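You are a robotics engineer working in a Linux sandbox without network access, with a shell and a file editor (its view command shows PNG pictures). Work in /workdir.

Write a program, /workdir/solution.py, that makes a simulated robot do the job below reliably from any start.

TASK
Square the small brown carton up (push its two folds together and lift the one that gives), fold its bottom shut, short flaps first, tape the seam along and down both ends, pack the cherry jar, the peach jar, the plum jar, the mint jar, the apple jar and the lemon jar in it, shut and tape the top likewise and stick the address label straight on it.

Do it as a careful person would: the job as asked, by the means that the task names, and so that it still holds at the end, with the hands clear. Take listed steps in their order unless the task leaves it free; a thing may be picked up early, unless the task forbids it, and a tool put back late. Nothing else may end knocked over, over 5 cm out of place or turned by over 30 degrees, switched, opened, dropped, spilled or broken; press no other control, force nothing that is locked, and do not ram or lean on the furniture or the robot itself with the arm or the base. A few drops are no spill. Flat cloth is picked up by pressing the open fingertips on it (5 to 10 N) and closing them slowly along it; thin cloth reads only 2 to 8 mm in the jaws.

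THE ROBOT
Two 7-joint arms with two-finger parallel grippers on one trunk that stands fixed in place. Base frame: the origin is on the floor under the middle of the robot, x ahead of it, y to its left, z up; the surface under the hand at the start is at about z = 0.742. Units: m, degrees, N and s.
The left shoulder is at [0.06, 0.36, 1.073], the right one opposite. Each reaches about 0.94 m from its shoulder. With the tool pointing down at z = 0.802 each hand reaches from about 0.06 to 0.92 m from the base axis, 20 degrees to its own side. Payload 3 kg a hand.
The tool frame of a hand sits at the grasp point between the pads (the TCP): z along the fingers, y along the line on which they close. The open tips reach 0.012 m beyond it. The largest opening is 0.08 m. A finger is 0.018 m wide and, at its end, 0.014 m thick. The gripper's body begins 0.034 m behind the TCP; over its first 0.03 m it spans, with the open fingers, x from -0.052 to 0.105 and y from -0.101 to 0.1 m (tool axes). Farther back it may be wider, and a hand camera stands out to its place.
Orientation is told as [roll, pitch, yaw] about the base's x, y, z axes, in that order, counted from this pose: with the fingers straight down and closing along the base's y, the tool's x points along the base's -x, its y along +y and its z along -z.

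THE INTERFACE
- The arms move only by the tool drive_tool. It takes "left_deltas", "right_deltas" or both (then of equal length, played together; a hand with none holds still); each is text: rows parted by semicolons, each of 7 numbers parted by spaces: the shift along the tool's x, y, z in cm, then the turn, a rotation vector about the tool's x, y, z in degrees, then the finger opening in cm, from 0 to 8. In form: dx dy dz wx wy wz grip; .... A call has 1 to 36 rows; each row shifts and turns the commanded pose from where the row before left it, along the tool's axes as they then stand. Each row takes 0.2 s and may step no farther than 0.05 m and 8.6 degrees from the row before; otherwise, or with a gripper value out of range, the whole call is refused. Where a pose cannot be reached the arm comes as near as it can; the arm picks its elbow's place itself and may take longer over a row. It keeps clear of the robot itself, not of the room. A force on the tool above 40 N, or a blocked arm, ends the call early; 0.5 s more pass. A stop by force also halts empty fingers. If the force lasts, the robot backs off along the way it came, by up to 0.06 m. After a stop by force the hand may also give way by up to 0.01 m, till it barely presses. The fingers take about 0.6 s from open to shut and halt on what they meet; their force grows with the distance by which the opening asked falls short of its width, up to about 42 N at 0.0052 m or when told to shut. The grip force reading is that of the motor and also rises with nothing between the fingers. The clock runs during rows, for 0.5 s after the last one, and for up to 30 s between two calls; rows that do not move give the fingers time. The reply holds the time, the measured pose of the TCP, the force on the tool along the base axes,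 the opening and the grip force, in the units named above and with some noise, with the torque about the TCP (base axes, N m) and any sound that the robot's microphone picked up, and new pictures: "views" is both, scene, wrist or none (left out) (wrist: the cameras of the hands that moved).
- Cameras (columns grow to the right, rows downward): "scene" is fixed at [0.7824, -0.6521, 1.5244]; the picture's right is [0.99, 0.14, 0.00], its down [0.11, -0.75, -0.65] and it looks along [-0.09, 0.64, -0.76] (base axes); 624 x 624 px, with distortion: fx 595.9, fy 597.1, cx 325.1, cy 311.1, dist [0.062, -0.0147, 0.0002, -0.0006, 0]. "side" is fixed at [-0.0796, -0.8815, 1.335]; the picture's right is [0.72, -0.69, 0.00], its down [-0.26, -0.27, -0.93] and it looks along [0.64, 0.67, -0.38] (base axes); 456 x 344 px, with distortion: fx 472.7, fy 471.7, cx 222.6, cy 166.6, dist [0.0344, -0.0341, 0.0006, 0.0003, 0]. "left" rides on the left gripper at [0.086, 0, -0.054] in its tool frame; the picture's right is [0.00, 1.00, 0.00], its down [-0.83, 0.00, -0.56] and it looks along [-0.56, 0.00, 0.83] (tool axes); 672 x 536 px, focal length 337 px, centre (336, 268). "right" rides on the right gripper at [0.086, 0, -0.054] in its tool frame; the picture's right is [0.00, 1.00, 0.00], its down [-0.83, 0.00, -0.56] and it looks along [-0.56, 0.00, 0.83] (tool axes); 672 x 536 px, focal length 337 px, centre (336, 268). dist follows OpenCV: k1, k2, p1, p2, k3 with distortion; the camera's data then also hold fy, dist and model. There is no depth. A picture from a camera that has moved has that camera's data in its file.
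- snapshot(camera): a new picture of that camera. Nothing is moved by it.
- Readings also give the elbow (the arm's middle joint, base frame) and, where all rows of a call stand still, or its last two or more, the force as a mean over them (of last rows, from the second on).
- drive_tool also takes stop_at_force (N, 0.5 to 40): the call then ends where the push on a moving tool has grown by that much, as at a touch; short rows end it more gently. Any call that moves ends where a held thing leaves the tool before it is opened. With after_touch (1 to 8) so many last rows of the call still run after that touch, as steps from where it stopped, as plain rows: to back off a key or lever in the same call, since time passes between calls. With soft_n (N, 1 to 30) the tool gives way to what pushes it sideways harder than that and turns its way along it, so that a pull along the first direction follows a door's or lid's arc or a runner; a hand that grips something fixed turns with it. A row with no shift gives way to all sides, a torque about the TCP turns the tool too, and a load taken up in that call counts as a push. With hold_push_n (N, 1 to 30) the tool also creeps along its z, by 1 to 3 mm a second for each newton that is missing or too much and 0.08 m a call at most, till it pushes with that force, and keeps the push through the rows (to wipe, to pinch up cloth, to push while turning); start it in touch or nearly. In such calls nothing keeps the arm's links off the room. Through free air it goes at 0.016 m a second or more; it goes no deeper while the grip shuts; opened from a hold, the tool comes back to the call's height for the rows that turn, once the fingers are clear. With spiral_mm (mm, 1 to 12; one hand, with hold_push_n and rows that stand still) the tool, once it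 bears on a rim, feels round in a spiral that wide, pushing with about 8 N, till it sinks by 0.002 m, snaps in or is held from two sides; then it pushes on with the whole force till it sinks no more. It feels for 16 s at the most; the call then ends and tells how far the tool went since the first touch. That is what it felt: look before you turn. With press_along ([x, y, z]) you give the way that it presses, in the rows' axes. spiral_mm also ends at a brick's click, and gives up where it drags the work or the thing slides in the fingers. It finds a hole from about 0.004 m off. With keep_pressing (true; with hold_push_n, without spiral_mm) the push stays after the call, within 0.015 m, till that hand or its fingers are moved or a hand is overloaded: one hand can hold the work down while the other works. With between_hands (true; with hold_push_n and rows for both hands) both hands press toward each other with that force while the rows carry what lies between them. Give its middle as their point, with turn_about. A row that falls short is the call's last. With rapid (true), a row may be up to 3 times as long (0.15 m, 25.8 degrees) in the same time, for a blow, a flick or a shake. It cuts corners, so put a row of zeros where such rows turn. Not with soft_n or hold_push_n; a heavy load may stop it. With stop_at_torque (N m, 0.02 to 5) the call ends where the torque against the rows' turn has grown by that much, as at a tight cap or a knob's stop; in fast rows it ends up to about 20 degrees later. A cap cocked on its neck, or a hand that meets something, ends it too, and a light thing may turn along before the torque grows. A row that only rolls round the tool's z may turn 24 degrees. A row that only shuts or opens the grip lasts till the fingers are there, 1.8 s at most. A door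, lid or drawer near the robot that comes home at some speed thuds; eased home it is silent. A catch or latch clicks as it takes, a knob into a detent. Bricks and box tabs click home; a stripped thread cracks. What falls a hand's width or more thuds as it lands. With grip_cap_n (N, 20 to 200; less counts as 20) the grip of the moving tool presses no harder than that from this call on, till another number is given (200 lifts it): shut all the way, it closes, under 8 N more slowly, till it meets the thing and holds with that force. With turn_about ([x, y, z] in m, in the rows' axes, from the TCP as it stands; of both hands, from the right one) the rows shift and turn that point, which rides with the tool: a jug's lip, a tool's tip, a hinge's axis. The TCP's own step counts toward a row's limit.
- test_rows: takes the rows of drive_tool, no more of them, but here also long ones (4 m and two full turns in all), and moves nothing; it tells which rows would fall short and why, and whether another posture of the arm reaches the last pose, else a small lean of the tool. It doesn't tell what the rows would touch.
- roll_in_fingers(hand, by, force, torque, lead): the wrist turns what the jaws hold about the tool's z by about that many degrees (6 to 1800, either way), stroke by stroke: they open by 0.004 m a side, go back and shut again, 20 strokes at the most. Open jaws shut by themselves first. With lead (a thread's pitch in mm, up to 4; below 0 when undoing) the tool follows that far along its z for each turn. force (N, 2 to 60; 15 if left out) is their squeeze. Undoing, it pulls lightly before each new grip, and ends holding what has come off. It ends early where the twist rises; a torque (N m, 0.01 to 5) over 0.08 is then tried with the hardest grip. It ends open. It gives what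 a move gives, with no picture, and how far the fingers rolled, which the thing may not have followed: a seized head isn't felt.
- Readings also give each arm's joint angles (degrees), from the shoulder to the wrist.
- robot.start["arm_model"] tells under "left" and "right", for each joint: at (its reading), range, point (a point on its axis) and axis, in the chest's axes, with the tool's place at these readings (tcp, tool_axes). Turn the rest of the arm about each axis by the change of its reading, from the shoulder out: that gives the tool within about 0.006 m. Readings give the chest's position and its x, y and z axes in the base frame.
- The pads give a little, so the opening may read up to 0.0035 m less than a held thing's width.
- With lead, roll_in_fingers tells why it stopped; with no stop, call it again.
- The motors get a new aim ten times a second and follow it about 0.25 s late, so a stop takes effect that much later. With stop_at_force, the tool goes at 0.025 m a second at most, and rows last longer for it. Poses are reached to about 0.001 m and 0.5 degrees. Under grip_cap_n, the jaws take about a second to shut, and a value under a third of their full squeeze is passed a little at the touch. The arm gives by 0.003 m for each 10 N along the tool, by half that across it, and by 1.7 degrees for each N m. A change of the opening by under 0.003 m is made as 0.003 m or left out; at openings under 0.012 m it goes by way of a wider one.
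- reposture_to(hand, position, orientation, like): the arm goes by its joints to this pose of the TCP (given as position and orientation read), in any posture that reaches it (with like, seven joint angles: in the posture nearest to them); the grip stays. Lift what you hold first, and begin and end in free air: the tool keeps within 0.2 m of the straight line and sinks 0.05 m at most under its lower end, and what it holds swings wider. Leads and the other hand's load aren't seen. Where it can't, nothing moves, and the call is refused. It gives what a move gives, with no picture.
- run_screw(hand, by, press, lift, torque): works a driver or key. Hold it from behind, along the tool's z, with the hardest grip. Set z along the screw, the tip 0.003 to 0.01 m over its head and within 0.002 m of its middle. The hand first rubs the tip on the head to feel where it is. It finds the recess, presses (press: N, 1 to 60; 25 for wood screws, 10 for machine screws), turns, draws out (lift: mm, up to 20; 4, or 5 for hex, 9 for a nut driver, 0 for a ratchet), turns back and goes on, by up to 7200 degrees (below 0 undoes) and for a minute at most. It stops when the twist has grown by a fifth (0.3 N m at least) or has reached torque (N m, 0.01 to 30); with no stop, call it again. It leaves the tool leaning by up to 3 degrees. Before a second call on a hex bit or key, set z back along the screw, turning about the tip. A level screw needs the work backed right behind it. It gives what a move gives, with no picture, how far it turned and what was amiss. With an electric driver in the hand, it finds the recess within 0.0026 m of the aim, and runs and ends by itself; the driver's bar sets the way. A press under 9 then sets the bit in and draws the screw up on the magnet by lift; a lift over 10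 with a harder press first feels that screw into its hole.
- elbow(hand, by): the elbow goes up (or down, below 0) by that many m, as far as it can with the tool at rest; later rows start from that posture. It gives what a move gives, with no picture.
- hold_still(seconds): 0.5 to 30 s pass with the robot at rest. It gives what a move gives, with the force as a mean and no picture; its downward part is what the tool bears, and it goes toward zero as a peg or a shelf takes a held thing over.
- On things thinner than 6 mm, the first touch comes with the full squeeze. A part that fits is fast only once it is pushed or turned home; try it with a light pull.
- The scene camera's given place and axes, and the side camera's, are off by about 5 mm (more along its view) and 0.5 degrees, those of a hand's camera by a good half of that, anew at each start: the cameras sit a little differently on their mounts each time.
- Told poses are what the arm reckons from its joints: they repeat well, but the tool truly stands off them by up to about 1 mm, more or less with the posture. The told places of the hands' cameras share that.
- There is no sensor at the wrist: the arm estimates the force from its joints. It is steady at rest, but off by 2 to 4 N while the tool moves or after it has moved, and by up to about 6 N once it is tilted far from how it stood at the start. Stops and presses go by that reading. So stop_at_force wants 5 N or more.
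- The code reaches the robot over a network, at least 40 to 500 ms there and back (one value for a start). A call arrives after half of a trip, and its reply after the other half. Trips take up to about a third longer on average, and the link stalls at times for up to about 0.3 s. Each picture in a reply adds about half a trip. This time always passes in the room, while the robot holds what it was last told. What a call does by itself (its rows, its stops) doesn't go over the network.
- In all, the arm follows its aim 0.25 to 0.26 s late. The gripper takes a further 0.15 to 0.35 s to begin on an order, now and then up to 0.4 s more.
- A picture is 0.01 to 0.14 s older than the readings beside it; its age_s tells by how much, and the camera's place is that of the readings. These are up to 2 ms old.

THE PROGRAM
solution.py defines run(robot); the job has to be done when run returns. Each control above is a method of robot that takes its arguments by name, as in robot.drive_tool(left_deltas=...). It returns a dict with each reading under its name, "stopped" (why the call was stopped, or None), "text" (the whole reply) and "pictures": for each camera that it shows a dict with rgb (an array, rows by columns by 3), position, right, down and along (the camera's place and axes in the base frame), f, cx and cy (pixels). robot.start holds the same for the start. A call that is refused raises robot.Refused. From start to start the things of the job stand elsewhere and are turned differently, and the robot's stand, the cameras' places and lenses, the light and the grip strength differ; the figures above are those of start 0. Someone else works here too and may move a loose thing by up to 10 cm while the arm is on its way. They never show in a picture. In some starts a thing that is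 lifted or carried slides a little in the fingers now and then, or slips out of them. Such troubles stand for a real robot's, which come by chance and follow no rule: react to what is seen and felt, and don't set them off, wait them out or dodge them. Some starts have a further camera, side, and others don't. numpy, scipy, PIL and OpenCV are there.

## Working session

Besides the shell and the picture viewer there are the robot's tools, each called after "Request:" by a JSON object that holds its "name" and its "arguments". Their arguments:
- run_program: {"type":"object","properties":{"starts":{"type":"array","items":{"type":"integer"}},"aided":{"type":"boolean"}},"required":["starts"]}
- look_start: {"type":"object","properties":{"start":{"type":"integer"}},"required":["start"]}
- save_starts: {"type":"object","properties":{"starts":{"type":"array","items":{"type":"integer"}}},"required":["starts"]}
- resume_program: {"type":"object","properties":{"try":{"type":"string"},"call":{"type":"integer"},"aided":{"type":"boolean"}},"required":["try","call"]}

Start 0 reads:
clock: 0.0
left_position: [0.5236, 0.2085, 1.0676]
left_orientation: [0.0, 0.1, -0.1]
left_wrist_force: [0.0, 0.0, 0.0]
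left_torque: [0.0, 0.0, 0.0]
left_opening: 0.08
left_grip_force: 0.0
left_joint angles: [13.1, -9.9, 4.8, 130.3, 0.9, 59.6, 17.3]
left_elbow: [0.0851, 0.347, 1.398]
right_position: [0.5523, -0.3038, 1.0774]
right_orientation: [0.0, 0.0, 0.0]
right_wrist_force: [0.0, 0.0, 0.0]
right_torque: [0.0, 0.0, 0.0]
right_opening: 0.08
right_grip_force: 0.0
right_joint angles: [2.4, -9.1, 3.9, 128.0, 0.7, 61.1, 6.0]
right_elbow: [0.0909, -0.353, 1.3982]
chest position: [-0.0001, 0.0001, 1.0729]
chest axes: [[1.0, 0.0, 0.0], [0.0, 1.0, 0.0], [0.0, 0.0, 1.0]]
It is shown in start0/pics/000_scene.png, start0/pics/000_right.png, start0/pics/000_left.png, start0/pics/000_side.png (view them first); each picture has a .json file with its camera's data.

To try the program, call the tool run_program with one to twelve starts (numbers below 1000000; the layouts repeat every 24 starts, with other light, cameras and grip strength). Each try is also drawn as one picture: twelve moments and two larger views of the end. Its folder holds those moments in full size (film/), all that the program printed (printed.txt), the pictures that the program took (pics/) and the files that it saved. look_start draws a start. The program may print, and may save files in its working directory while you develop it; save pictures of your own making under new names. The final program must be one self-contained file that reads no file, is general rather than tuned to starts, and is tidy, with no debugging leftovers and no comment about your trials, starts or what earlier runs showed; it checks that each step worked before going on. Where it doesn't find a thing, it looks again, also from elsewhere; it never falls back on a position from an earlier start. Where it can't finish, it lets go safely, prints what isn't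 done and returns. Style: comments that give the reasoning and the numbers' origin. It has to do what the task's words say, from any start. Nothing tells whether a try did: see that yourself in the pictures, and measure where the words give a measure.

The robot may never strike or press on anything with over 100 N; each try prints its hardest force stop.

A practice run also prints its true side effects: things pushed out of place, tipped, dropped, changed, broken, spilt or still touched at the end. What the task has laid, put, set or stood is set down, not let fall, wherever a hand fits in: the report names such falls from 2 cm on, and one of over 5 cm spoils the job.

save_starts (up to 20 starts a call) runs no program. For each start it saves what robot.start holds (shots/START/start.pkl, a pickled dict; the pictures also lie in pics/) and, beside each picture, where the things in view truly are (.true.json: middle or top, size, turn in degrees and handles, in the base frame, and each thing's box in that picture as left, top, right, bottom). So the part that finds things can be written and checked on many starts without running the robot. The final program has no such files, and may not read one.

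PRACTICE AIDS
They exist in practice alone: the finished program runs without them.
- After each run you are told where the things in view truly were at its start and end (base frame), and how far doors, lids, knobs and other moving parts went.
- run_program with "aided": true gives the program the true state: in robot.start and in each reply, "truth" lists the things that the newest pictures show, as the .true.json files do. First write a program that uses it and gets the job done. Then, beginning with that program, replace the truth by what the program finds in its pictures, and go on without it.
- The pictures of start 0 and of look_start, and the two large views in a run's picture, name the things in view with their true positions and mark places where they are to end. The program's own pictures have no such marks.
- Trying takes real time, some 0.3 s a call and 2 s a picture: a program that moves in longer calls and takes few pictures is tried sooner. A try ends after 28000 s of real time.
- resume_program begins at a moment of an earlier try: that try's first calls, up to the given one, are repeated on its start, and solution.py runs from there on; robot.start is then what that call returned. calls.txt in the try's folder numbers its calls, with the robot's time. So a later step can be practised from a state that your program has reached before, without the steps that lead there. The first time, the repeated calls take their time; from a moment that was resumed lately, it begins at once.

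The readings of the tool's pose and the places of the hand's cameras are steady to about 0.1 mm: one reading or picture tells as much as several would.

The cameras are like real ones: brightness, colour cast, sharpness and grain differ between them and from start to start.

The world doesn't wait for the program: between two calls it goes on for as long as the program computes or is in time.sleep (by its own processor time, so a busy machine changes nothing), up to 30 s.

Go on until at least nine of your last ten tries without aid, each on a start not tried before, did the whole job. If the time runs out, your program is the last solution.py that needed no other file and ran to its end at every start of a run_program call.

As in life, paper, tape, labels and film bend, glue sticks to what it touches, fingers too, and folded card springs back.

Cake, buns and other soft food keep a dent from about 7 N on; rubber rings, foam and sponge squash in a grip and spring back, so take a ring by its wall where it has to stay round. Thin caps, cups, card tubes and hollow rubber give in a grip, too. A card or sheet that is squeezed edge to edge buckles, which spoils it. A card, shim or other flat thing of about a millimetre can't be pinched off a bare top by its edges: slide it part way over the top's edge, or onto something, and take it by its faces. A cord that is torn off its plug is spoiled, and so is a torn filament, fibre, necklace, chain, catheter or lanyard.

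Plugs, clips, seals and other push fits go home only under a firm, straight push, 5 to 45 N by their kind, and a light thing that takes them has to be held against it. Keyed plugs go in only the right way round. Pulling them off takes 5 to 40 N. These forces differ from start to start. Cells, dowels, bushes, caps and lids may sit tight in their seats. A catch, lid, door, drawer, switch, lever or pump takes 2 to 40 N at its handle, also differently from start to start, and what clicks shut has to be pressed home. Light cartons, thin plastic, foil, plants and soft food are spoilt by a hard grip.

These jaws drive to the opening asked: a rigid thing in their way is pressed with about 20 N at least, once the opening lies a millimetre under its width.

```bash
cd /workdir; ls -laR . | head -60; cat start0/pics/*.json; nproc; free -g; python3 -c "import cv2, scipy, numpy; print(cv2.__version__, scipy.__version__, numpy.__version__)"
```

```text
.:
total 16
drwxr-xr-x  4 agent agent 4096 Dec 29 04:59 .
drwxr-xr-x 22 root  root  4096 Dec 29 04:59 ..
drwxr-xr-x  2 agent agent 4096 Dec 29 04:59 pics
drwxr-xr-x  3 agent agent 4096 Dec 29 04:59 start0

./pics:
total 8
drwxr-xr-x 2 agent agent 4096 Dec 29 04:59 .
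drwxr-xr-x 4 agent agent 4096 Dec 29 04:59 ..

./start0:
total 12
drwxr-xr-x 3 agent agent 4096 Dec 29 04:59 .
drwxr-xr-x 4 agent agent 4096 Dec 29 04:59 ..
drwxr-xr-x 2 agent agent 4096 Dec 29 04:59 pics

./start0/pics:
total 1720
drwxr-xr-x 2 agent agent   4096 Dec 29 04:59 .
drwxr-xr-x 3 agent agent   4096 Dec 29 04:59 ..
-rw-r--r-- 1 agent agent    194 Jan  1  1970 000_left.json
-rw-r--r-- 1 agent agent 486314 Jan  1  1970 000_left.png
-rw-r--r-- 1 agent agent    192 Jan  1  1970 000_right.json
-rw-r--r-- 1 agent agent 476357 Jan  1  1970 000_right.png
-rw-r--r-- 1 agent agent    275 Jan  1  1970 000_scene.json
-rw-r--r-- 1 agent agent 509900 Jan  1  1970 000_scene.png
-rw-r--r-- 1 agent agent    275 Jan  1  1970 000_side.json
-rw-r--r-- 1 agent agent 254536 Jan  1  1970 000_side.png
{"position": [0.4376, 0.2082, 1.122], "right": [0.0026, 1.0, 0.0004], "down": [0.8274, -0.0023, 0.5616], "along": [0.5616, -0.001, -0.8274], "f": 337.2, "cx": 336.0, "cy": 268.0, "age_s": 0.018}{"position": [0.4665, -0.3049, 1.1321], "right": [0.001, 1.0, 0.0], "down": [0.8266, -0.0008, 0.5627], "along": [0.5627, -0.0005, -0.8266], "f": 337.2, "cx": 336.0, "cy": 268.0, "age_s": 0.05}{"position": [0.7824, -0.6521, 1.5244], "right": [0.9895, 0.1447, 0.0], "down": [0.1099, -0.7518, -0.6502], "along": [-0.0941, 0.6433, -0.7598], "f": 595.9, "cx": 325.1, "cy": 311.1, "fy": 597.1, "dist": [0.062, -0.0147, 0.0002, -0.0006, 0], "model": "radial", "age_s": 0.06}{"position": [-0.0796, -0.8815, 1.335], "right": [0.7219, -0.692, 0.0], "down": [-0.2606, -0.2718, -0.9264], "along": [0.641, 0.6688, -0.3765], "f": 472.7, "cx": 222.6, "cy": 166.6, "fy": 471.7, "dist": [0.0344, -0.0341, 0.0006, 0.0003, 0], "model": "radial", "age_s": 0.076}2
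               total        used        free      shared  buff/cache   available
Mem:               3           0           3           0           0           3
Swap:              0           0           0
4.12.0 1.16.1 2.3.5
```

View /workdir/start0/pics/000_scene.png

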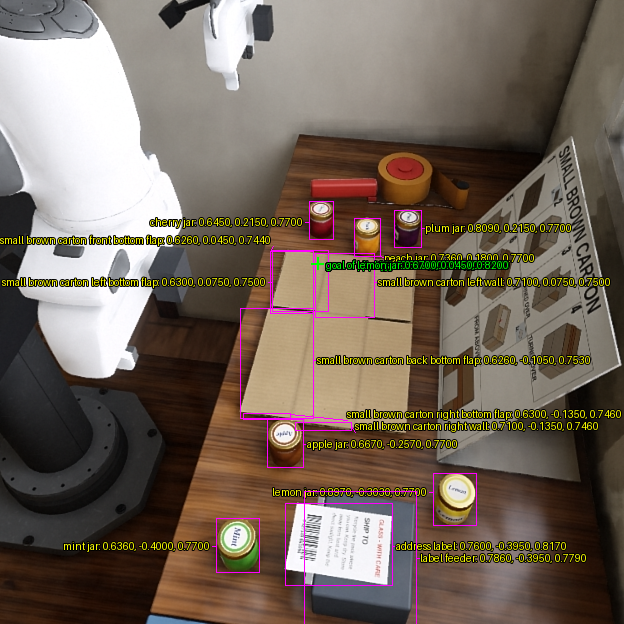

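View /workdir/start0/pics/000_right.png

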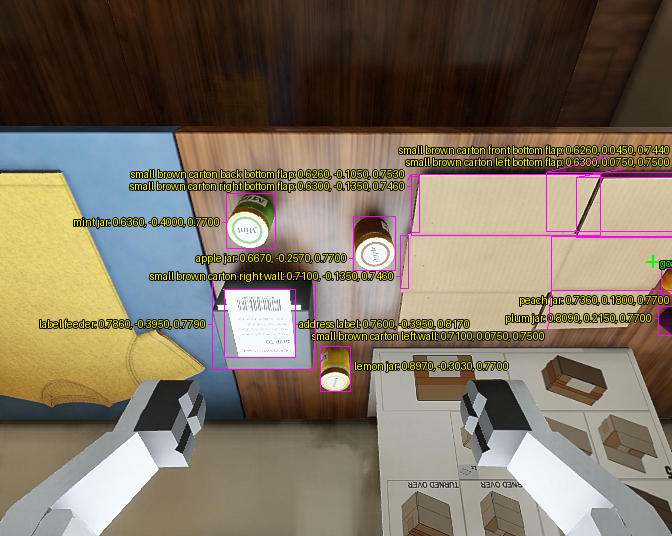

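View /workdir/start0/pics/000_left.png

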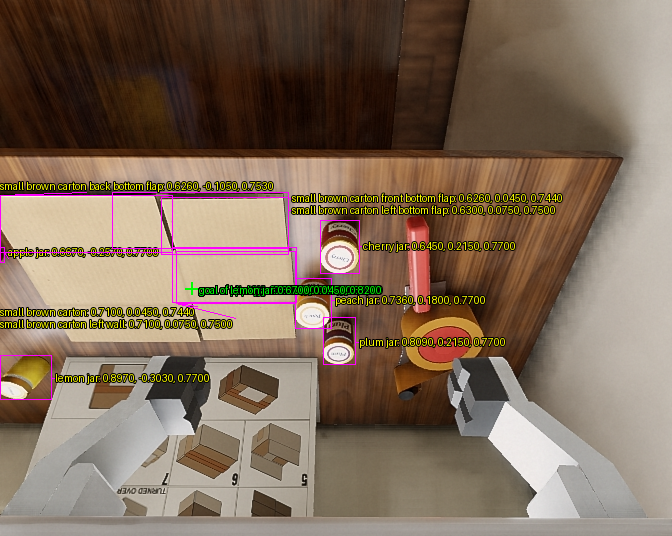

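View /workdir/start0/pics/000_side.png

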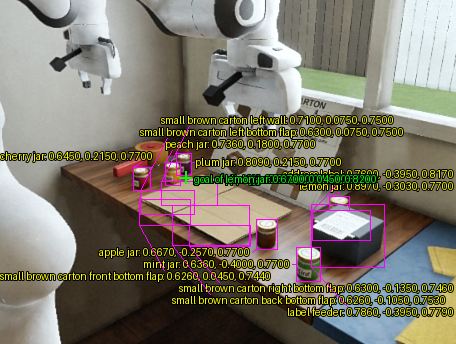

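Request:
{"name": "save_starts", "arguments": {"starts": [0,1,2,3,4,5,6,7,8,9,10,11,12,13,14,15,16,17,18,19]}}

```text
shots/0: start.pkl, pics/000_scene.true.json, pics/000_right.true.json, pics/000_left.true.json, pics/000_side.true.json
shots/1: start.pkl, pics/000_scene.true.json, pics/000_right.true.json, pics/000_left.true.json, pics/000_side.true.json
shots/2: start.pkl, pics/000_scene.true.json, pics/000_right.true.json, pics/000_left.true.json, pics/000_side.true.json
shots/3: start.pkl, pics/000_scene.true.json, pics/000_right.true.json, pics/000_left.true.json, pics/000_side.true.json
shots/4: start.pkl, pics/000_scene.true.json, pics/000_right.true.json, pics/000_left.true.json, pics/000_side.true.json
shots/5: start.pkl, pics/000_scene.true.json, pics/000_right.true.json, pics/000_left.true.json, pics/000_side.true.json
shots/6: start.pkl, pics/000_scene.true.json, pics/000_right.true.json, pics/000_left.true.json, pics/000_side.true.json
shots/7: start.pkl, pics/000_scene.true.json, pics/000_right.true.json, pics/000_left.true.json, pics/000_side.true.json
shots/8: start.pkl, pics/000_scene.true.json, pics/000_right.true.json, pics/000_left.true.json, pics/000_side.true.json
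shots/9: start.pkl, pics/000_scene.true.json, pics/000_right.true.json, pics/000_left.true.json, pics/000_side.true.json
shots/10: start.pkl, pics/000_scene.true.json, pics/000_right.true.json, pics/000_left.true.json, pics/000_side.true.json
shots/11: start.pkl, pics/000_scene.true.json, pics/000_right.true.json, pics/000_left.true.json, pics/000_side.true.json
shots/12: start.pkl, pics/000_scene.true.json, pics/000_right.true.json, pics/000_left.true.json, pics/000_side.true.json
shots/13: start.pkl, pics/000_scene.true.json, pics/000_right.true.json, pics/000_left.true.json, pics/000_side.true.json
shots/14: start.pkl, pics/000_scene.true.json, pics/000_right.true.json, pics/000_left.true.json, pics/000_side.true.json
shots/15: start.pkl, pics/000_scene.true.json, pics/000_right.true.json, pics/000_left.true.json, pics/000_side.true.json
shots/16: start.pkl, pics/000_scene.true.json, pics/000_right.true.json, pics/000_left.true.json, pics/000_side.true.json
shots/17: start.pkl, pics/000_scene.true.json, pics/000_right.true.json, pics/000_left.true.json, pics/000_side.true.json
shots/18: start.pkl, pics/000_scene.true.json, pics/000_right.true.json, pics/000_left.true.json, pics/000_side.true.json
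shots/19: start.pkl, pics/000_scene.true.json, pics/000_right.true.json, pics/000_left.true.json, pics/000_side.true.json
```

Request:
{"name": "save_starts", "arguments": {"starts": [20,21,22,23]}}

```text
shots/20: start.pkl, pics/000_scene.true.json, pics/000_right.true.json, pics/000_left.true.json, pics/000_side.true.json
shots/21: start.pkl, pics/000_scene.true.json, pics/000_right.true.json, pics/000_left.true.json, pics/000_side.true.json
shots/22: start.pkl, pics/000_scene.true.json, pics/000_right.true.json, pics/000_left.true.json, pics/000_side.true.json
shots/23: start.pkl, pics/000_scene.true.json, pics/000_right.true.json, pics/000_left.true.json, pics/000_side.true.json
```

```bash
cd /workdir; ls shots/0/pics; cat shots/0/pics/000_scene.true.json; echo; python3 -c "
import pickle
d=pickle.load(open('shots/0/start.pkl','rb'))
for k,v in d.items():
    if k=='pictures':
        for c,p in v.items(): print(c,{a:(b if a!='rgb' else b.shape) for a,b in p.items()})
    else: print(k,':',v)
"
```

```text
000_left.json
000_left.png
000_left.true.json
000_right.json
000_right.png
000_right.true.json
000_scene.json
000_scene.png
000_scene.true.json
000_side.json
000_side.png
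000_side.true.json
{"time_s": 0.0, "things": [{"name": "small brown carton", "centre": [0.71, 0.045, 0.744], "size": [0.21, 0.091, 0.004], "yaw": -90.0, "tilt": 0, "foot_top_z": [0.742, 0.745]}, {"name": "cherry jar", "centre": [0.645, 0.215, 0.77], "size": [0.046, 0.046, 0.056], "yaw": -105.0, "tilt": 0, "foot_top_z": [0.742, 0.798], "box": [309, 201, 333, 239]}, {"name": "small brown carton inside", "top": [0.67, 0.045, 0.82], "size": [0.198, 0.138], "yaw": -90.0}, {"name": "peach jar", "centre": [0.736, 0.18, 0.77], "size": [0.046, 0.046, 0.056], "yaw": -87.0, "tilt": 0, "foot_top_z": [0.742, 0.798], "box": [354, 218, 380, 256]}, {"name": "plum jar", "centre": [0.809, 0.215, 0.77], "size": [0.046, 0.046, 0.056], "yaw": -91.0, "tilt": 0, "foot_top_z": [0.742, 0.798], "box": [394, 210, 421, 247]}, {"name": "mint jar", "centre": [0.636, -0.4, 0.77], "size": [0.046, 0.046, 0.056], "yaw": -87.0, "tilt": 0, "foot_top_z": [0.742, 0.798], "box": [216, 518, 259, 572]}, {"name": "apple jar", "centre": [0.667, -0.257, 0.77], "size": [0.046, 0.046, 0.056], "yaw": -166.0, "tilt": 0, "foot_top_z": [0.742, 0.798], "box": [267, 419, 303, 467]}, {"name": "lemon jar", "centre": [0.897, -0.303, 0.77], "size": [0.046, 0.046, 0.056], "yaw": -11.0, "tilt": 0, "foot_top_z": [0.742, 0.798], "box": [433, 473, 476, 525]}, {"name": "address label", "centre": [0.76, -0.395, 0.817], "size": [0.076, 0.114, 0.0], "yaw": -90.0, "tilt": 0, "foot_top_z": [0.816, 0.818], "box": [285, 503, 392, 585]}, {"name": "small brown carton left bottom flap", "centre": [0.63, 0.075, 0.75], "handles": [[0.6, 0.051, 0.751]], "moves": "turns", "axis": [0.0, -1.0, 0.03], "pivot": [0.668, 0.075, 0.75], "now": 0.0, "shut_open": [90.0, 0.0], "box": [272, 250, 328, 311]}, {"name": "small brown carton front bottom flap", "centre":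 [0.626, 0.045, 0.744], "handles": [[0.596, 0.079, 0.744]], "moves": "turns", "axis": [0.0, 1.0, 0.0], "pivot": [0.664, 0.045, 0.744], "now": 0.0, "shut_open": [90.0, 0.0], "box": [270, 251, 313, 313]}, {"name": "small brown carton right bottom flap", "centre": [0.63, -0.135, 0.746], "handles": [[0.6, -0.111, 0.746]], "moves": "turns", "axis": [0.0, 1.0, -0.03], "pivot": [0.668, -0.135, 0.746], "now": -0.0, "shut_open": [90.0, 0.0], "box": [243, 413, 290, 419]}, {"name": "small brown carton back bottom flap", "centre": [0.626, -0.105, 0.753], "handles": [[0.596, -0.139, 0.753]], "moves": "turns", "axis": [0.0, -1.0, 0.0], "pivot": [0.664, -0.105, 0.753], "now": 0.0, "shut_open": [90.0, 0.0], "box": [240, 308, 313, 418]}, {"name": "small brown carton left wall", "centre": [0.71, 0.075, 0.75], "moves": "turns", "axis": [-1.0, 0.0, 0.0], "pivot": [0.71, 0.0, 0.751], "now": 2.0, "shut_open": [90.0, 0.0], "box": [315, 253, 374, 317]}, {"name": "label feeder", "centre": [0.786, -0.395, 0.779], "size": [0.12, 0.118, 0.075], "yaw": -90.0, "tilt": 0, "foot_top_z": [0.742, 0.817], "box": [304, 491, 416, 628]}, {"name": "small brown carton right wall", "centre": [0.71, -0.135, 0.746], "moves": "turns", "axis": [-1.0, 0.0, 0.0], "pivot": [0.71, -0.06, 0.745], "now": 2.0, "shut_open": [90.0, 0.0], "box": [295, 422, 351, 430]}]}
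stopped : None
text : clock: 0.0
left_position: [0.5236, 0.2085, 1.0676]
left_orientation: [0.0, 0.1, -0.1]
left_wrist_force: [0.0, 0.0, 0.0]
left_torque: [0.0, 0.0, 0.0]
left_opening: 0.08
left_grip_force: 0.0
left_joint angles: [13.1, -9.9, 4.8, 130.3, 0.9, 59.6, 17.3]
left_elbow: [0.0851, 0.347, 1.398]
right_position: [0.5523, -0.3038, 1.0774]
right_orientation: [0.0, 0.0, 0.0]
right_wrist_force: [0.0, 0.0, 0.0]
right_torque: [0.0, 0.0, 0.0]
right_opening: 0.08
right_grip_force: 0.0
right_joint angles: [2.4, -9.1, 3.9, 128.0, 0.7, 61.1, 6.0]
right_elbow: [0.0909, -0.353, 1.3982]
chest position: [-0.0001, 0.0001, 1.0729]
chest axes: [[1.0, 0.0, 0.0], [0.0, 1.0, 0.0], [0.0, 0.0, 1.0]]
clock : 0.0
left_position : [0.5236, 0.2085, 1.0676]
left_orientation : [0.0, 0.1, -0.1]
left_wrist_force : [0.0, 0.0, 0.0]
left_torque : [0.0, 0.0, 0.0]
left_opening : 0.08
left_grip_force : 0.0
left_joint angles : [13.1, -9.9, 4.8, 130.3, 0.9, 59.6, 17.3]
left_elbow : [0.0851, 0.347, 1.398]
right_position : [0.5523, -0.3038, 1.0774]
right_orientation : [0.0, 0.0, 0.0]
right_wrist_force : [0.0, 0.0, 0.0]
right_torque : [0.0, 0.0, 0.0]
right_opening : 0.08
right_grip_force : 0.0
right_joint angles : [2.4, -9.1, 3.9, 128.0, 0.7, 61.1, 6.0]
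right_elbow : [0.0909, -0.353, 1.3982]
chest position : [-0.0001, 0.0001, 1.0729]
chest axes : [[1.0, 0.0, 0.0], [0.0, 1.0, 0.0], [0.0, 0.0, 1.0]]
scene {'position': array([ 0.7824, -0.6521,  1.5244]), 'right': array([0.9895, 0.1447, 0.    ]), 'down': array([ 0.1099, -0.7518, -0.6502]), 'along': array([-0.0941,  0.6433, -0.7598]), 'f': 595.9, 'cx': 325.1, 'cy': 311.1, 'fy': 597.1, 'dist': array([ 0.062 , -0.0147,  0.0002, -0.0006,  0.    ]), 'model': 'radial', 'age_s': 0.06, 'rgb': (624, 624, 3)}
right {'position': array([ 0.4665, -0.3049,  1.1321]), 'right': array([0.001, 1.   , 0.   ]), 'down': array([ 8.266e-01, -8.000e-04,  5.627e-01]), 'along': array([ 5.627e-01, -5.000e-04, -8.266e-01]), 'f': 337.2, 'cx': 336.0, 'cy': 268.0, 'age_s': 0.05, 'rgb': (536, 672, 3)}
left {'position': array([0.4376, 0.2082, 1.122 ]), 'right': array([2.6e-03, 1.0e+00, 4.0e-04]), 'down': array([ 0.8274, -0.0023,  0.5616]), 'along': array([ 0.5616, -0.001 , -0.8274]), 'f': 337.2, 'cx': 336.0, 'cy': 268.0, 'age_s': 0.018, 'rgb': (536, 672, 3)}
side {'position': array([-0.0796, -0.8815,  1.335 ]), 'right': array([ 0.7219, -0.692 ,  0.    ]), 'down': array([-0.2606, -0.2718, -0.9264]), 'along': array([ 0.641 ,  0.6688, -0.3765]), 'f': 472.7, 'cx': 222.6, 'cy': 166.6, 'fy': 471.7, 'dist': array([ 0.0344, -0.0341,  0.0006,  0.0003,  0.    ]), 'model': 'radial', 'age_s': 0.076, 'rgb': (344, 456, 3)}
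arm_model : {'left': {'at': [13.11, -9.88, 4.82, 130.31, 0.94, 59.61, 17.28], 'range': [[-164.0, 164.0], [-99.0, 99.0], [-164.0, 164.0], [6.0, 174.0], [-164.0, 164.0], [-33.0, 179.0], [-209.0, 119.0]], 'point': [[0.06, 0.36, 0.0], [0.06, 0.36, 0.0], [0.0072, 0.3723, 0.3113], [0.0845, 0.3472, 0.3254], [0.4399, 0.2346, 0.2018], [0.4399, 0.2346, 0.2018], [0.5238, 0.2084, 0.0947]], 'axis': [[0.0, 0.0, -1.0], [0.2268, 0.9739, 0.0], [0.1671, -0.0389, -0.9852], [0.3066, 0.9517, 0.0144], [-0.8226, 0.2573, 0.507], [0.2987, 0.9544, 0.0003], [0.0012, -0.0006, 1.0]], 'slides': [False, False, False, False, False, False, False], 'tcp': [0.5236, 0.2084, -0.0053], 'tool_axes': [[-1.0, 0.0017, 0.0012], [0.0017, 1.0, 0.0006], [-0.0012, 0.0006, -1.0]]}, 'right': {'at': [2.42, -9.12, 3.92, 128.03, 0.71, 61.06, 5.96], 'range': [[-164.0, 164.0], [-99.0, 99.0], [-164.0, 164.0], [6.0, 174.0], [-164.0, 164.0], [-33.0, 179.0], [-209.0, 119.0]], 'point': [[0.06, -0.36, 0.0], [0.06, -0.36, 0.0], [0.01, -0.3621, 0.312], [0.0909, -0.3531, 0.3251], [0.4648, -0.3131, 0.2115], [0.4648, -0.3131, 0.2115], [0.5523, -0.304, 0.1045]], 'axis': [[0.0, 0.0, 1.0], [-0.0422, 0.9991, 0.0], [-0.1584, -0.0067, 0.9874], [-0.1094, 0.9939, -0.0108], [0.8705, 0.0906, -0.4838], [-0.1035, 0.9946, -0.0001], [0.0001, 0.0, -1.0]], 'slides': [False, False, False, False, False, False, False], 'tcp': [0.5523, -0.304, 0.0045], 'tool_axes': [[-1.0, 0.0004, -0.0001], [0.0004, 1.0, 0.0], [0.0001, 0.0, -1.0]]}}
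```

```bash
cd /workdir; mkdir -p v; python3 -c "
import cv2, numpy as np
ims=[cv2.resize(cv2.imread(f'shots/{i}/pics/000_scene.png'),(468,468),interpolation=cv2.INTER_AREA) for i in range(24)]
for i,m in enumerate(ims): cv2.putText(m,str(i),(5,25),0,1,(0,0,255),2)
cv2.imwrite('v/m0.png',np.vstack([np.hstack(ims[r*4:r*4+4]) for r in range(3)]))
cv2.imwrite('v/m1.png',np.vstack([np.hstack(ims[12+r*4:12+r*4+4]) for r in range(3)]))
"
```

```text
(no output)
```

View /workdir/v/m0.png

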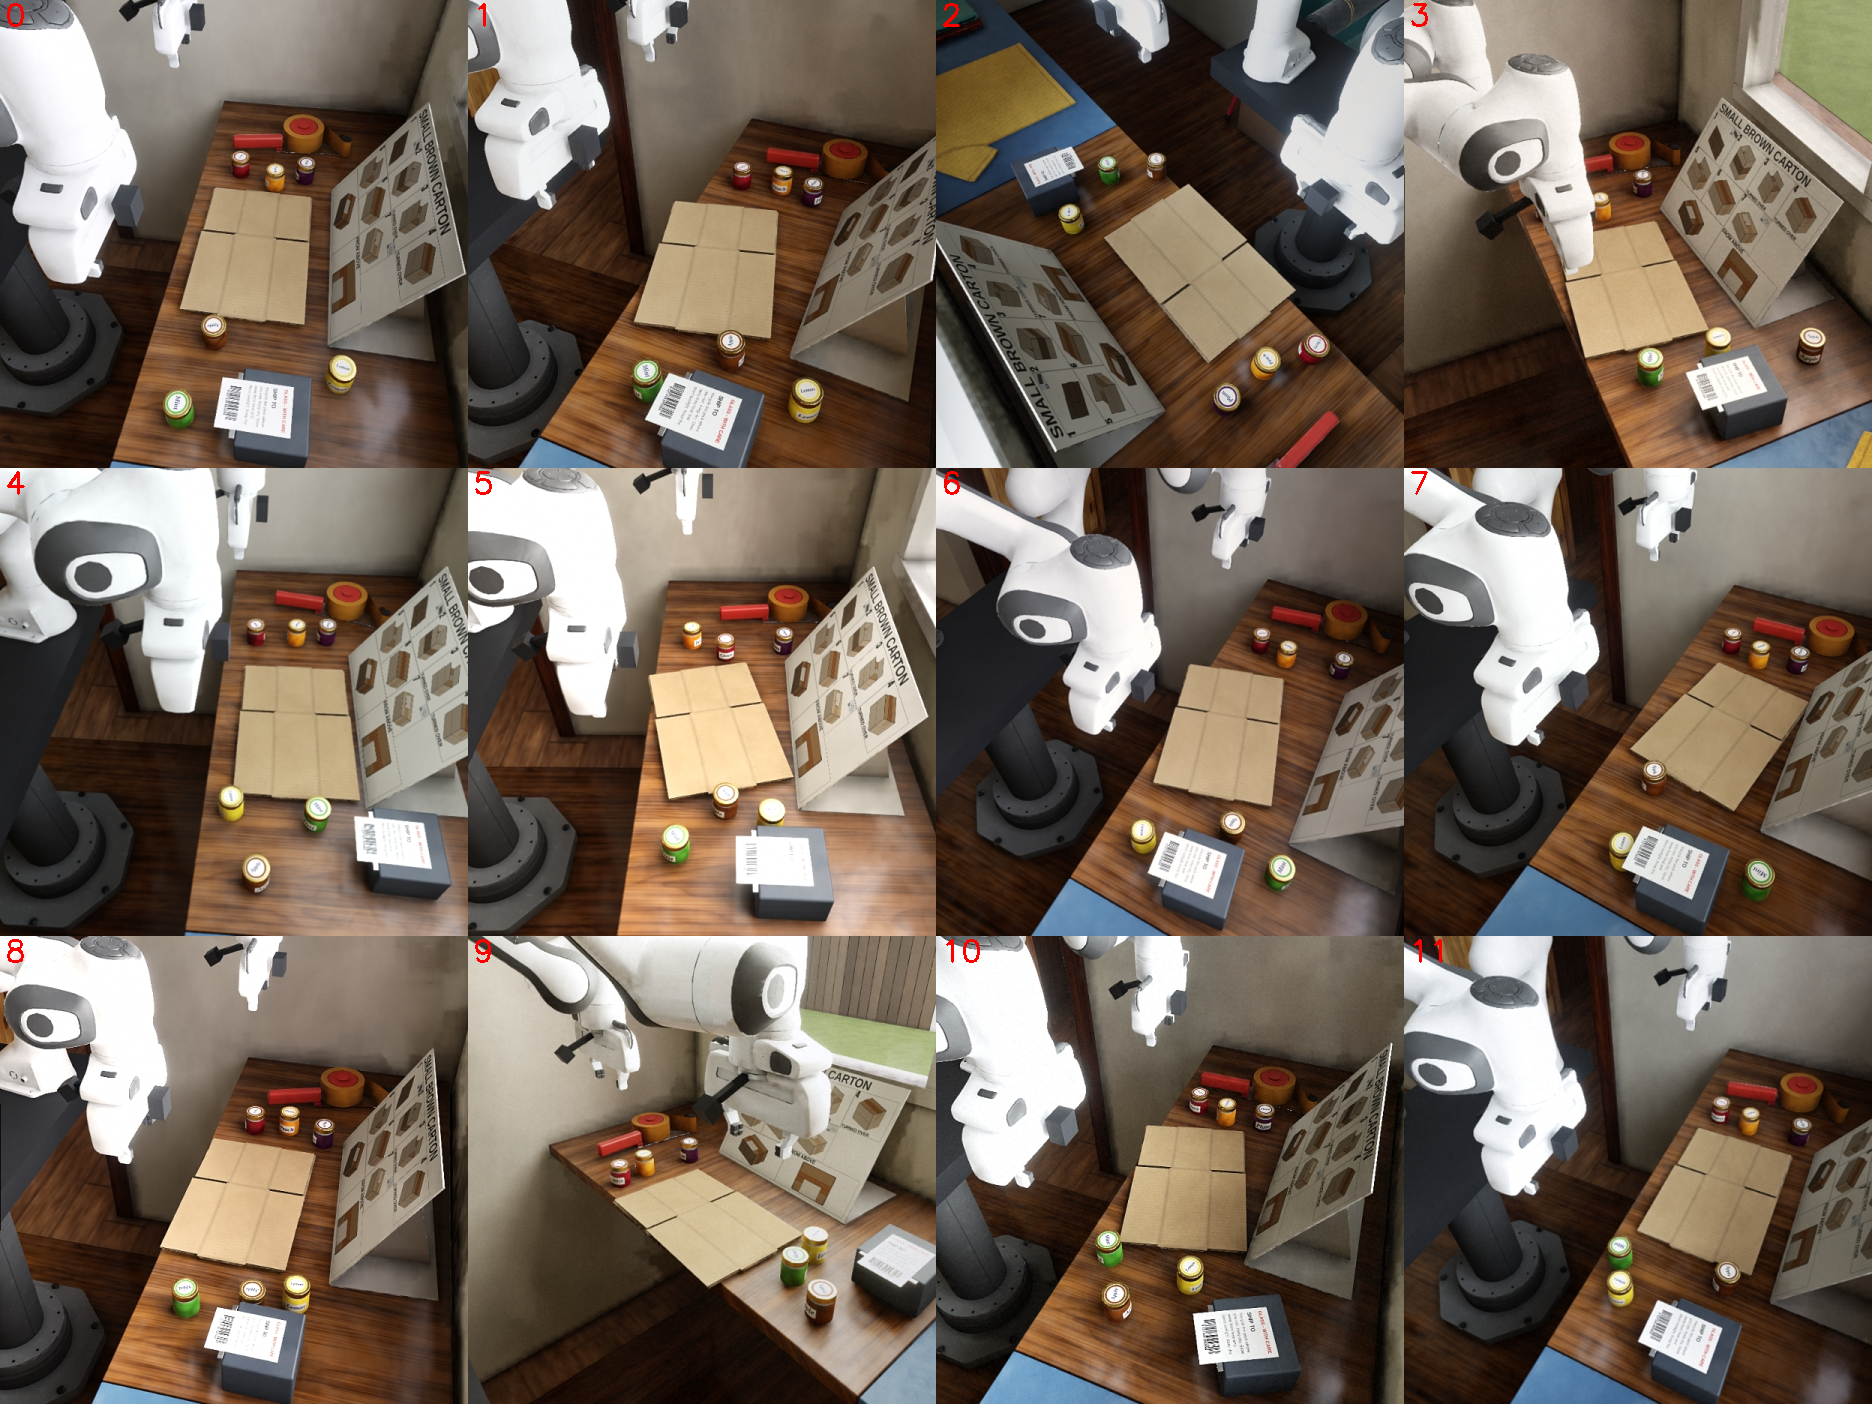

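View /workdir/v/m1.png

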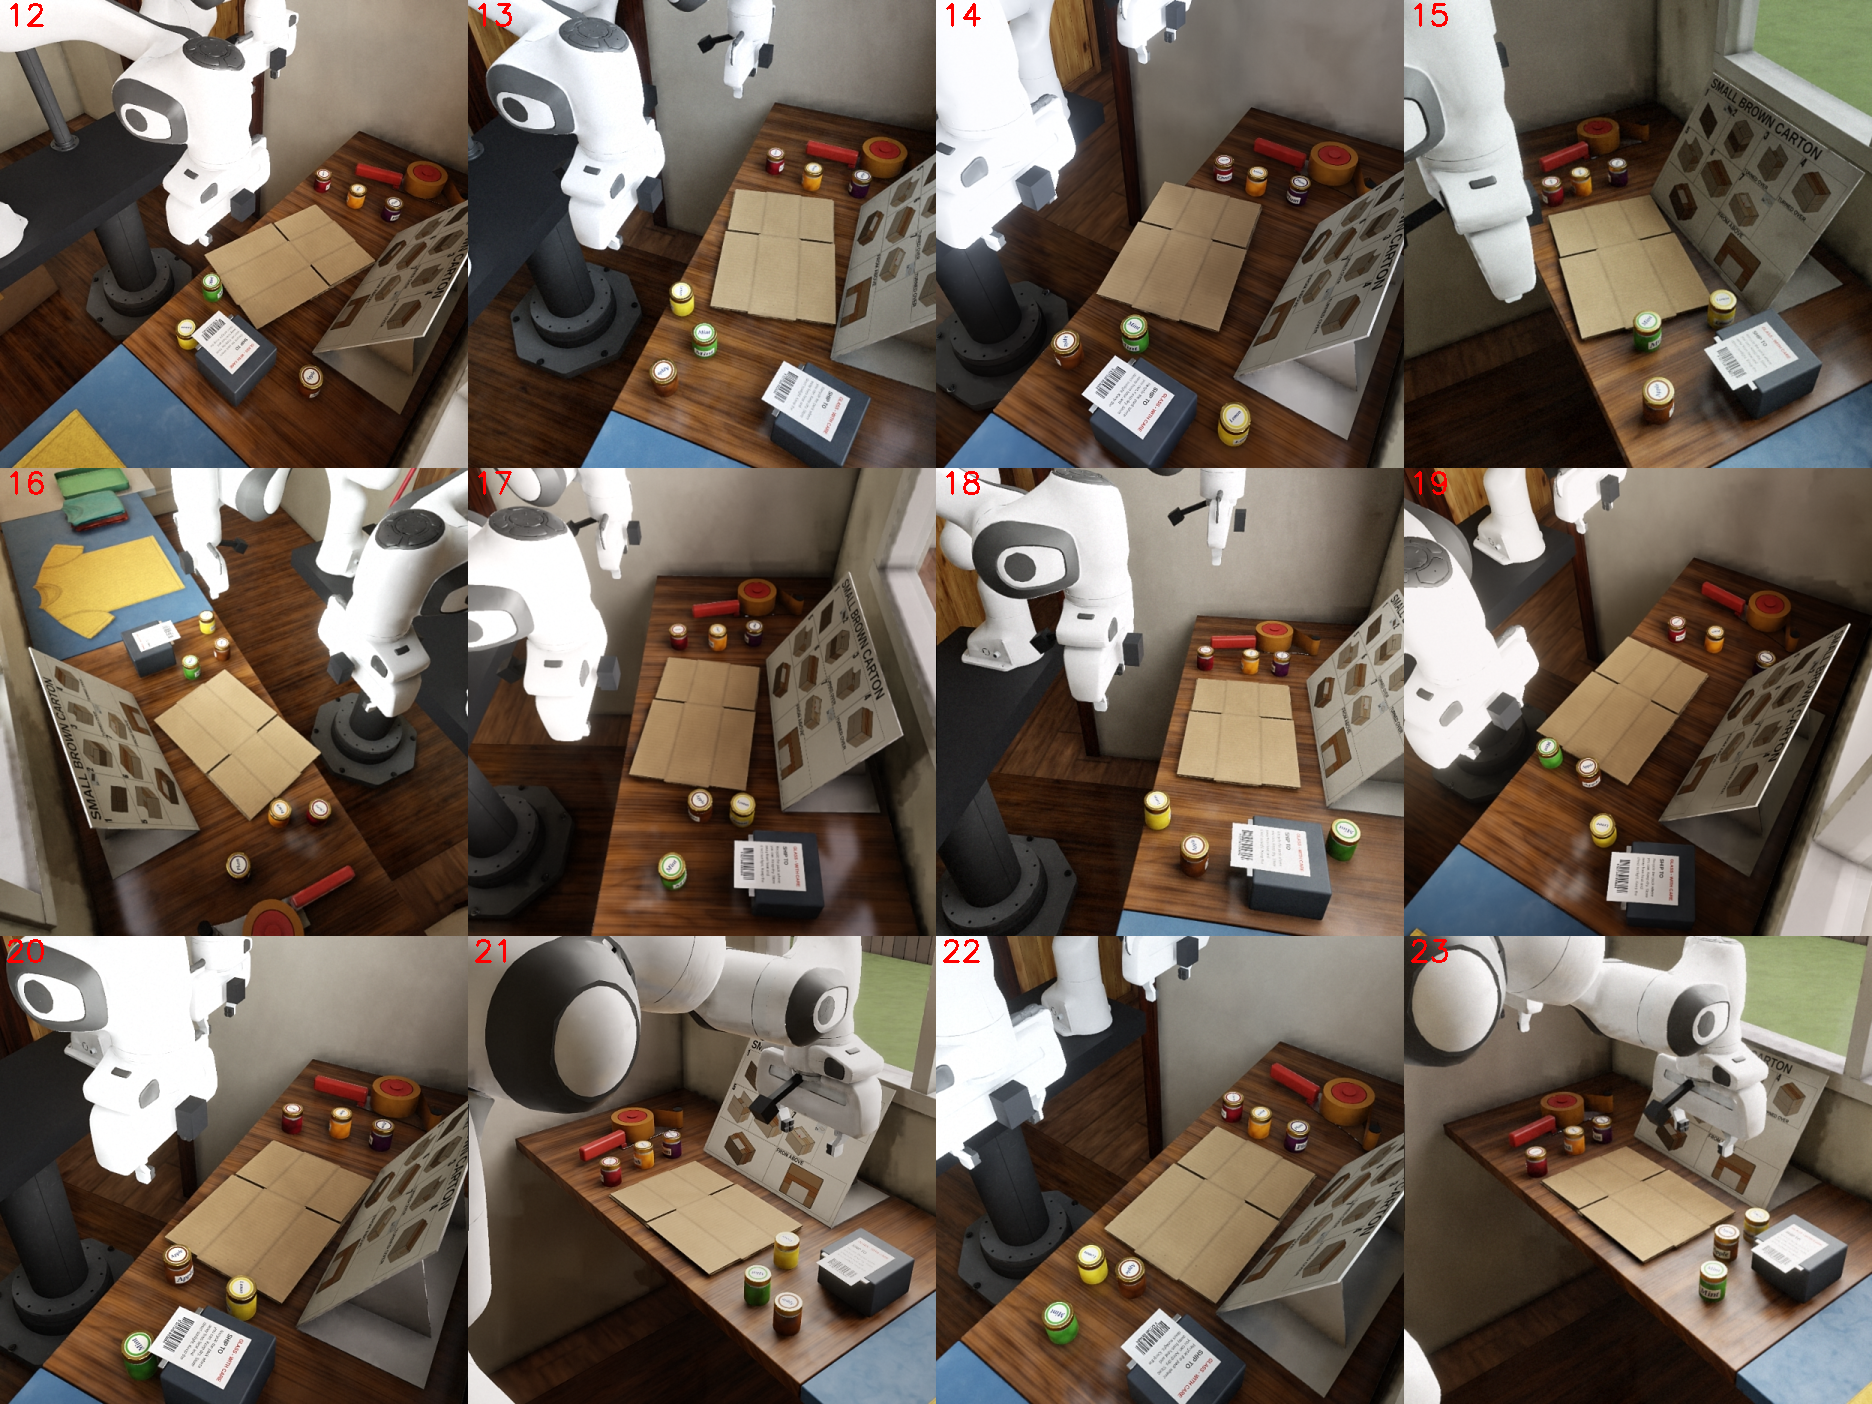

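```bash
cd /workdir; python3 -c "
import json,glob,pickle
for i in range(24):
    T={}
    for f in glob.glob(f'shots/{i}/pics/*.true.json'):
        for t in json.load(open(f))['things']: T[t['name']]=t
    d=pickle.load(open(f'shots/{i}/start.pkl','rb'))
    c=T['small brown carton']
    print(i,'carton',c['centre'],c['size'],c['yaw'],'L',d['left_position'],'R',d['right_position'],list(d['pictures']), d['chest position'])
    print('    ',' '.join(n.split()[0]+str(T[n]['centre'][:2]) for n in T if 'jar' in n))
    print('    ',[(n,T[n].get('centre'),T[n].get('yaw'),T[n].get('size')) for n in T if 'jar' not in n and 'carton' not in n], T['small brown carton left wall']['now'] if 'small brown carton left wall' in T else None)
"; python3 -c "
import json,glob
N=set()
for f in glob.glob('/workdir/shots/*/pics/*.true.json'):
    for t in json.load(open(f))['things']: N.add(t['name'])
print(sorted(N))"
```

```text
0 carton [0.71, 0.045, 0.744] [0.21, 0.091, 0.004] -90.0 L [0.5236, 0.2085, 1.0676] R [0.5523, -0.3038, 1.0774] ['scene', 'right', 'left', 'side'] [-0.0001, 0.0001, 1.0729]
     cherry[0.645, 0.215] peach[0.736, 0.18] plum[0.809, 0.215] mint[0.636, -0.4] apple[0.667, -0.257] lemon[0.897, -0.303]
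     [('address label', [0.76, -0.395, 0.817], -90.0, [0.076, 0.114, 0.0]), ('label feeder', [0.786, -0.395, 0.779], -90.0, [0.12, 0.118, 0.075])] 2.0
1 carton [0.642, 0.169, 0.744] [0.21, 0.091, 0.004] -77.0 L [0.4526, 0.3237, 1.0717] R [0.5206, -0.1152, 1.0592] ['scene', 'right', 'left', 'side'] [-0.0001, -0.0002, 1.0729]
     cherry[0.625, 0.363] peach[0.72, 0.382] plum[0.796, 0.363] mint[0.663, -0.207] apple[0.765, -0.108] lemon[0.9, -0.147]
     [('address label', [0.76, -0.245, 0.817], -90.0, [0.076, 0.114, 0.0])] 2.0
2 carton [0.644, 0.107, 0.744] [0.21, 0.091, 0.004] -89.0 L [0.5363, 0.2004, 1.0367] R [0.5761, -0.2659, 1.0876] ['scene', 'right', 'left', 'side'] [-0.0001, -0.0, 1.0728]
     cherry[0.597, 0.315] peach[0.686, 0.281] plum[0.786, 0.284] mint[0.66, -0.287] apple[0.563, -0.226] lemon[0.804, -0.218]
     [('address label', [0.769, -0.336, 0.817], -98.0, [0.076, 0.114, 0.0]), ('label feeder', [0.795, -0.34, 0.779], -98.0, [0.12, 0.118, 0.075])] 2.0
3 carton [0.699, 0.082, 0.744] [0.21, 0.091, 0.004] -97.0 L [0.477, 0.2205, 1.0195] R [0.5133, -0.1968, 1.0794] ['scene', 'right', 'left', 'side'] [-0.0001, 0.0, 1.073]
     cherry[0.6, 0.291] peach[0.722, 0.243] plum[0.849, 0.288] mint[0.641, -0.232] apple[0.932, -0.306] lemon[0.775, -0.238]
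     [('address label', [0.731, -0.343, 0.817], -95.0, [0.076, 0.114, 0.0])] 2.0
4 carton [0.721, 0.116, 0.744] [0.21, 0.091, 0.004] -90.0 L [0.5866, 0.2761, 1.0495] R [0.5521, -0.1478, 1.0889] ['scene', 'right', 'left', 'side'] [-0.0, -0.0001, 1.0731]
     cherry[0.621, 0.316] peach[0.725, 0.323] plum[0.802, 0.329] mint[0.759, -0.179] apple[0.653, -0.294] lemon[0.601, -0.168]
     [('address label', [0.873, -0.241, 0.817], -92.0, [0.076, 0.114, 0.0])] 2.0
5 carton [0.67, 0.028, 0.744] [0.21, 0.091, 0.004] -77.0 L [0.6296, 0.2555, 1.0638] R [0.5322, -0.2452, 1.0442] ['scene', 'right', 'left', 'side'] [0.0002, 0.0, 1.073]
     cherry[0.715, 0.182] peach[0.63, 0.229] plum[0.86, 0.209] mint[0.627, -0.344] apple[0.711, -0.26] lemon[0.79, -0.292]
     [('address label', [0.783, -0.394, 0.817], -91.0, [0.076, 0.114, 0.0])] 2.0
6 carton [0.641, 0.176, 0.744] [0.21, 0.091, 0.004] -75.0 L [0.5422, 0.3812, 1.0071] R [0.5507, -0.1063, 1.0029] ['scene', 'right', 'left', 'side'] [0.0, 0.0002, 1.073]
     cherry[0.636, 0.386] peach[0.712, 0.37] plum[0.844, 0.391] mint[0.88, -0.158] apple[0.773, -0.122] lemon[0.632, -0.213]
     [('address label', [0.737, -0.234, 0.817], -83.0, [0.076, 0.114, 0.0]), ('label feeder', [0.762, -0.231, 0.779], -83.0, [0.12, 0.118, 0.075])] 2.0
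['address label', 'apple jar', 'cherry jar', 'label feeder', 'lemon jar', 'mint jar', 'peach jar', 'plum jar', 'red tape gun', 'small brown carton', 'small brown carton back bottom flap', 'small brown carton back top flap', 'small brown carton back wall', 'small brown carton front bottom flap', 'small brown carton front top flap', 'small brown carton inside', 'small brown carton left bottom flap', 'small brown carton left top flap', 'small brown carton left wall', 'small brown carton right bottom flap', 'small brown carton right top flap', 'small brown carton right wall']Traceback (most recent call last):
  File "<string>", line 8, in <module>
    c=T['small brown carton']
      ~^^^^^^^^^^^^^^^^^^^^^^
KeyError: 'small brown carton'
```

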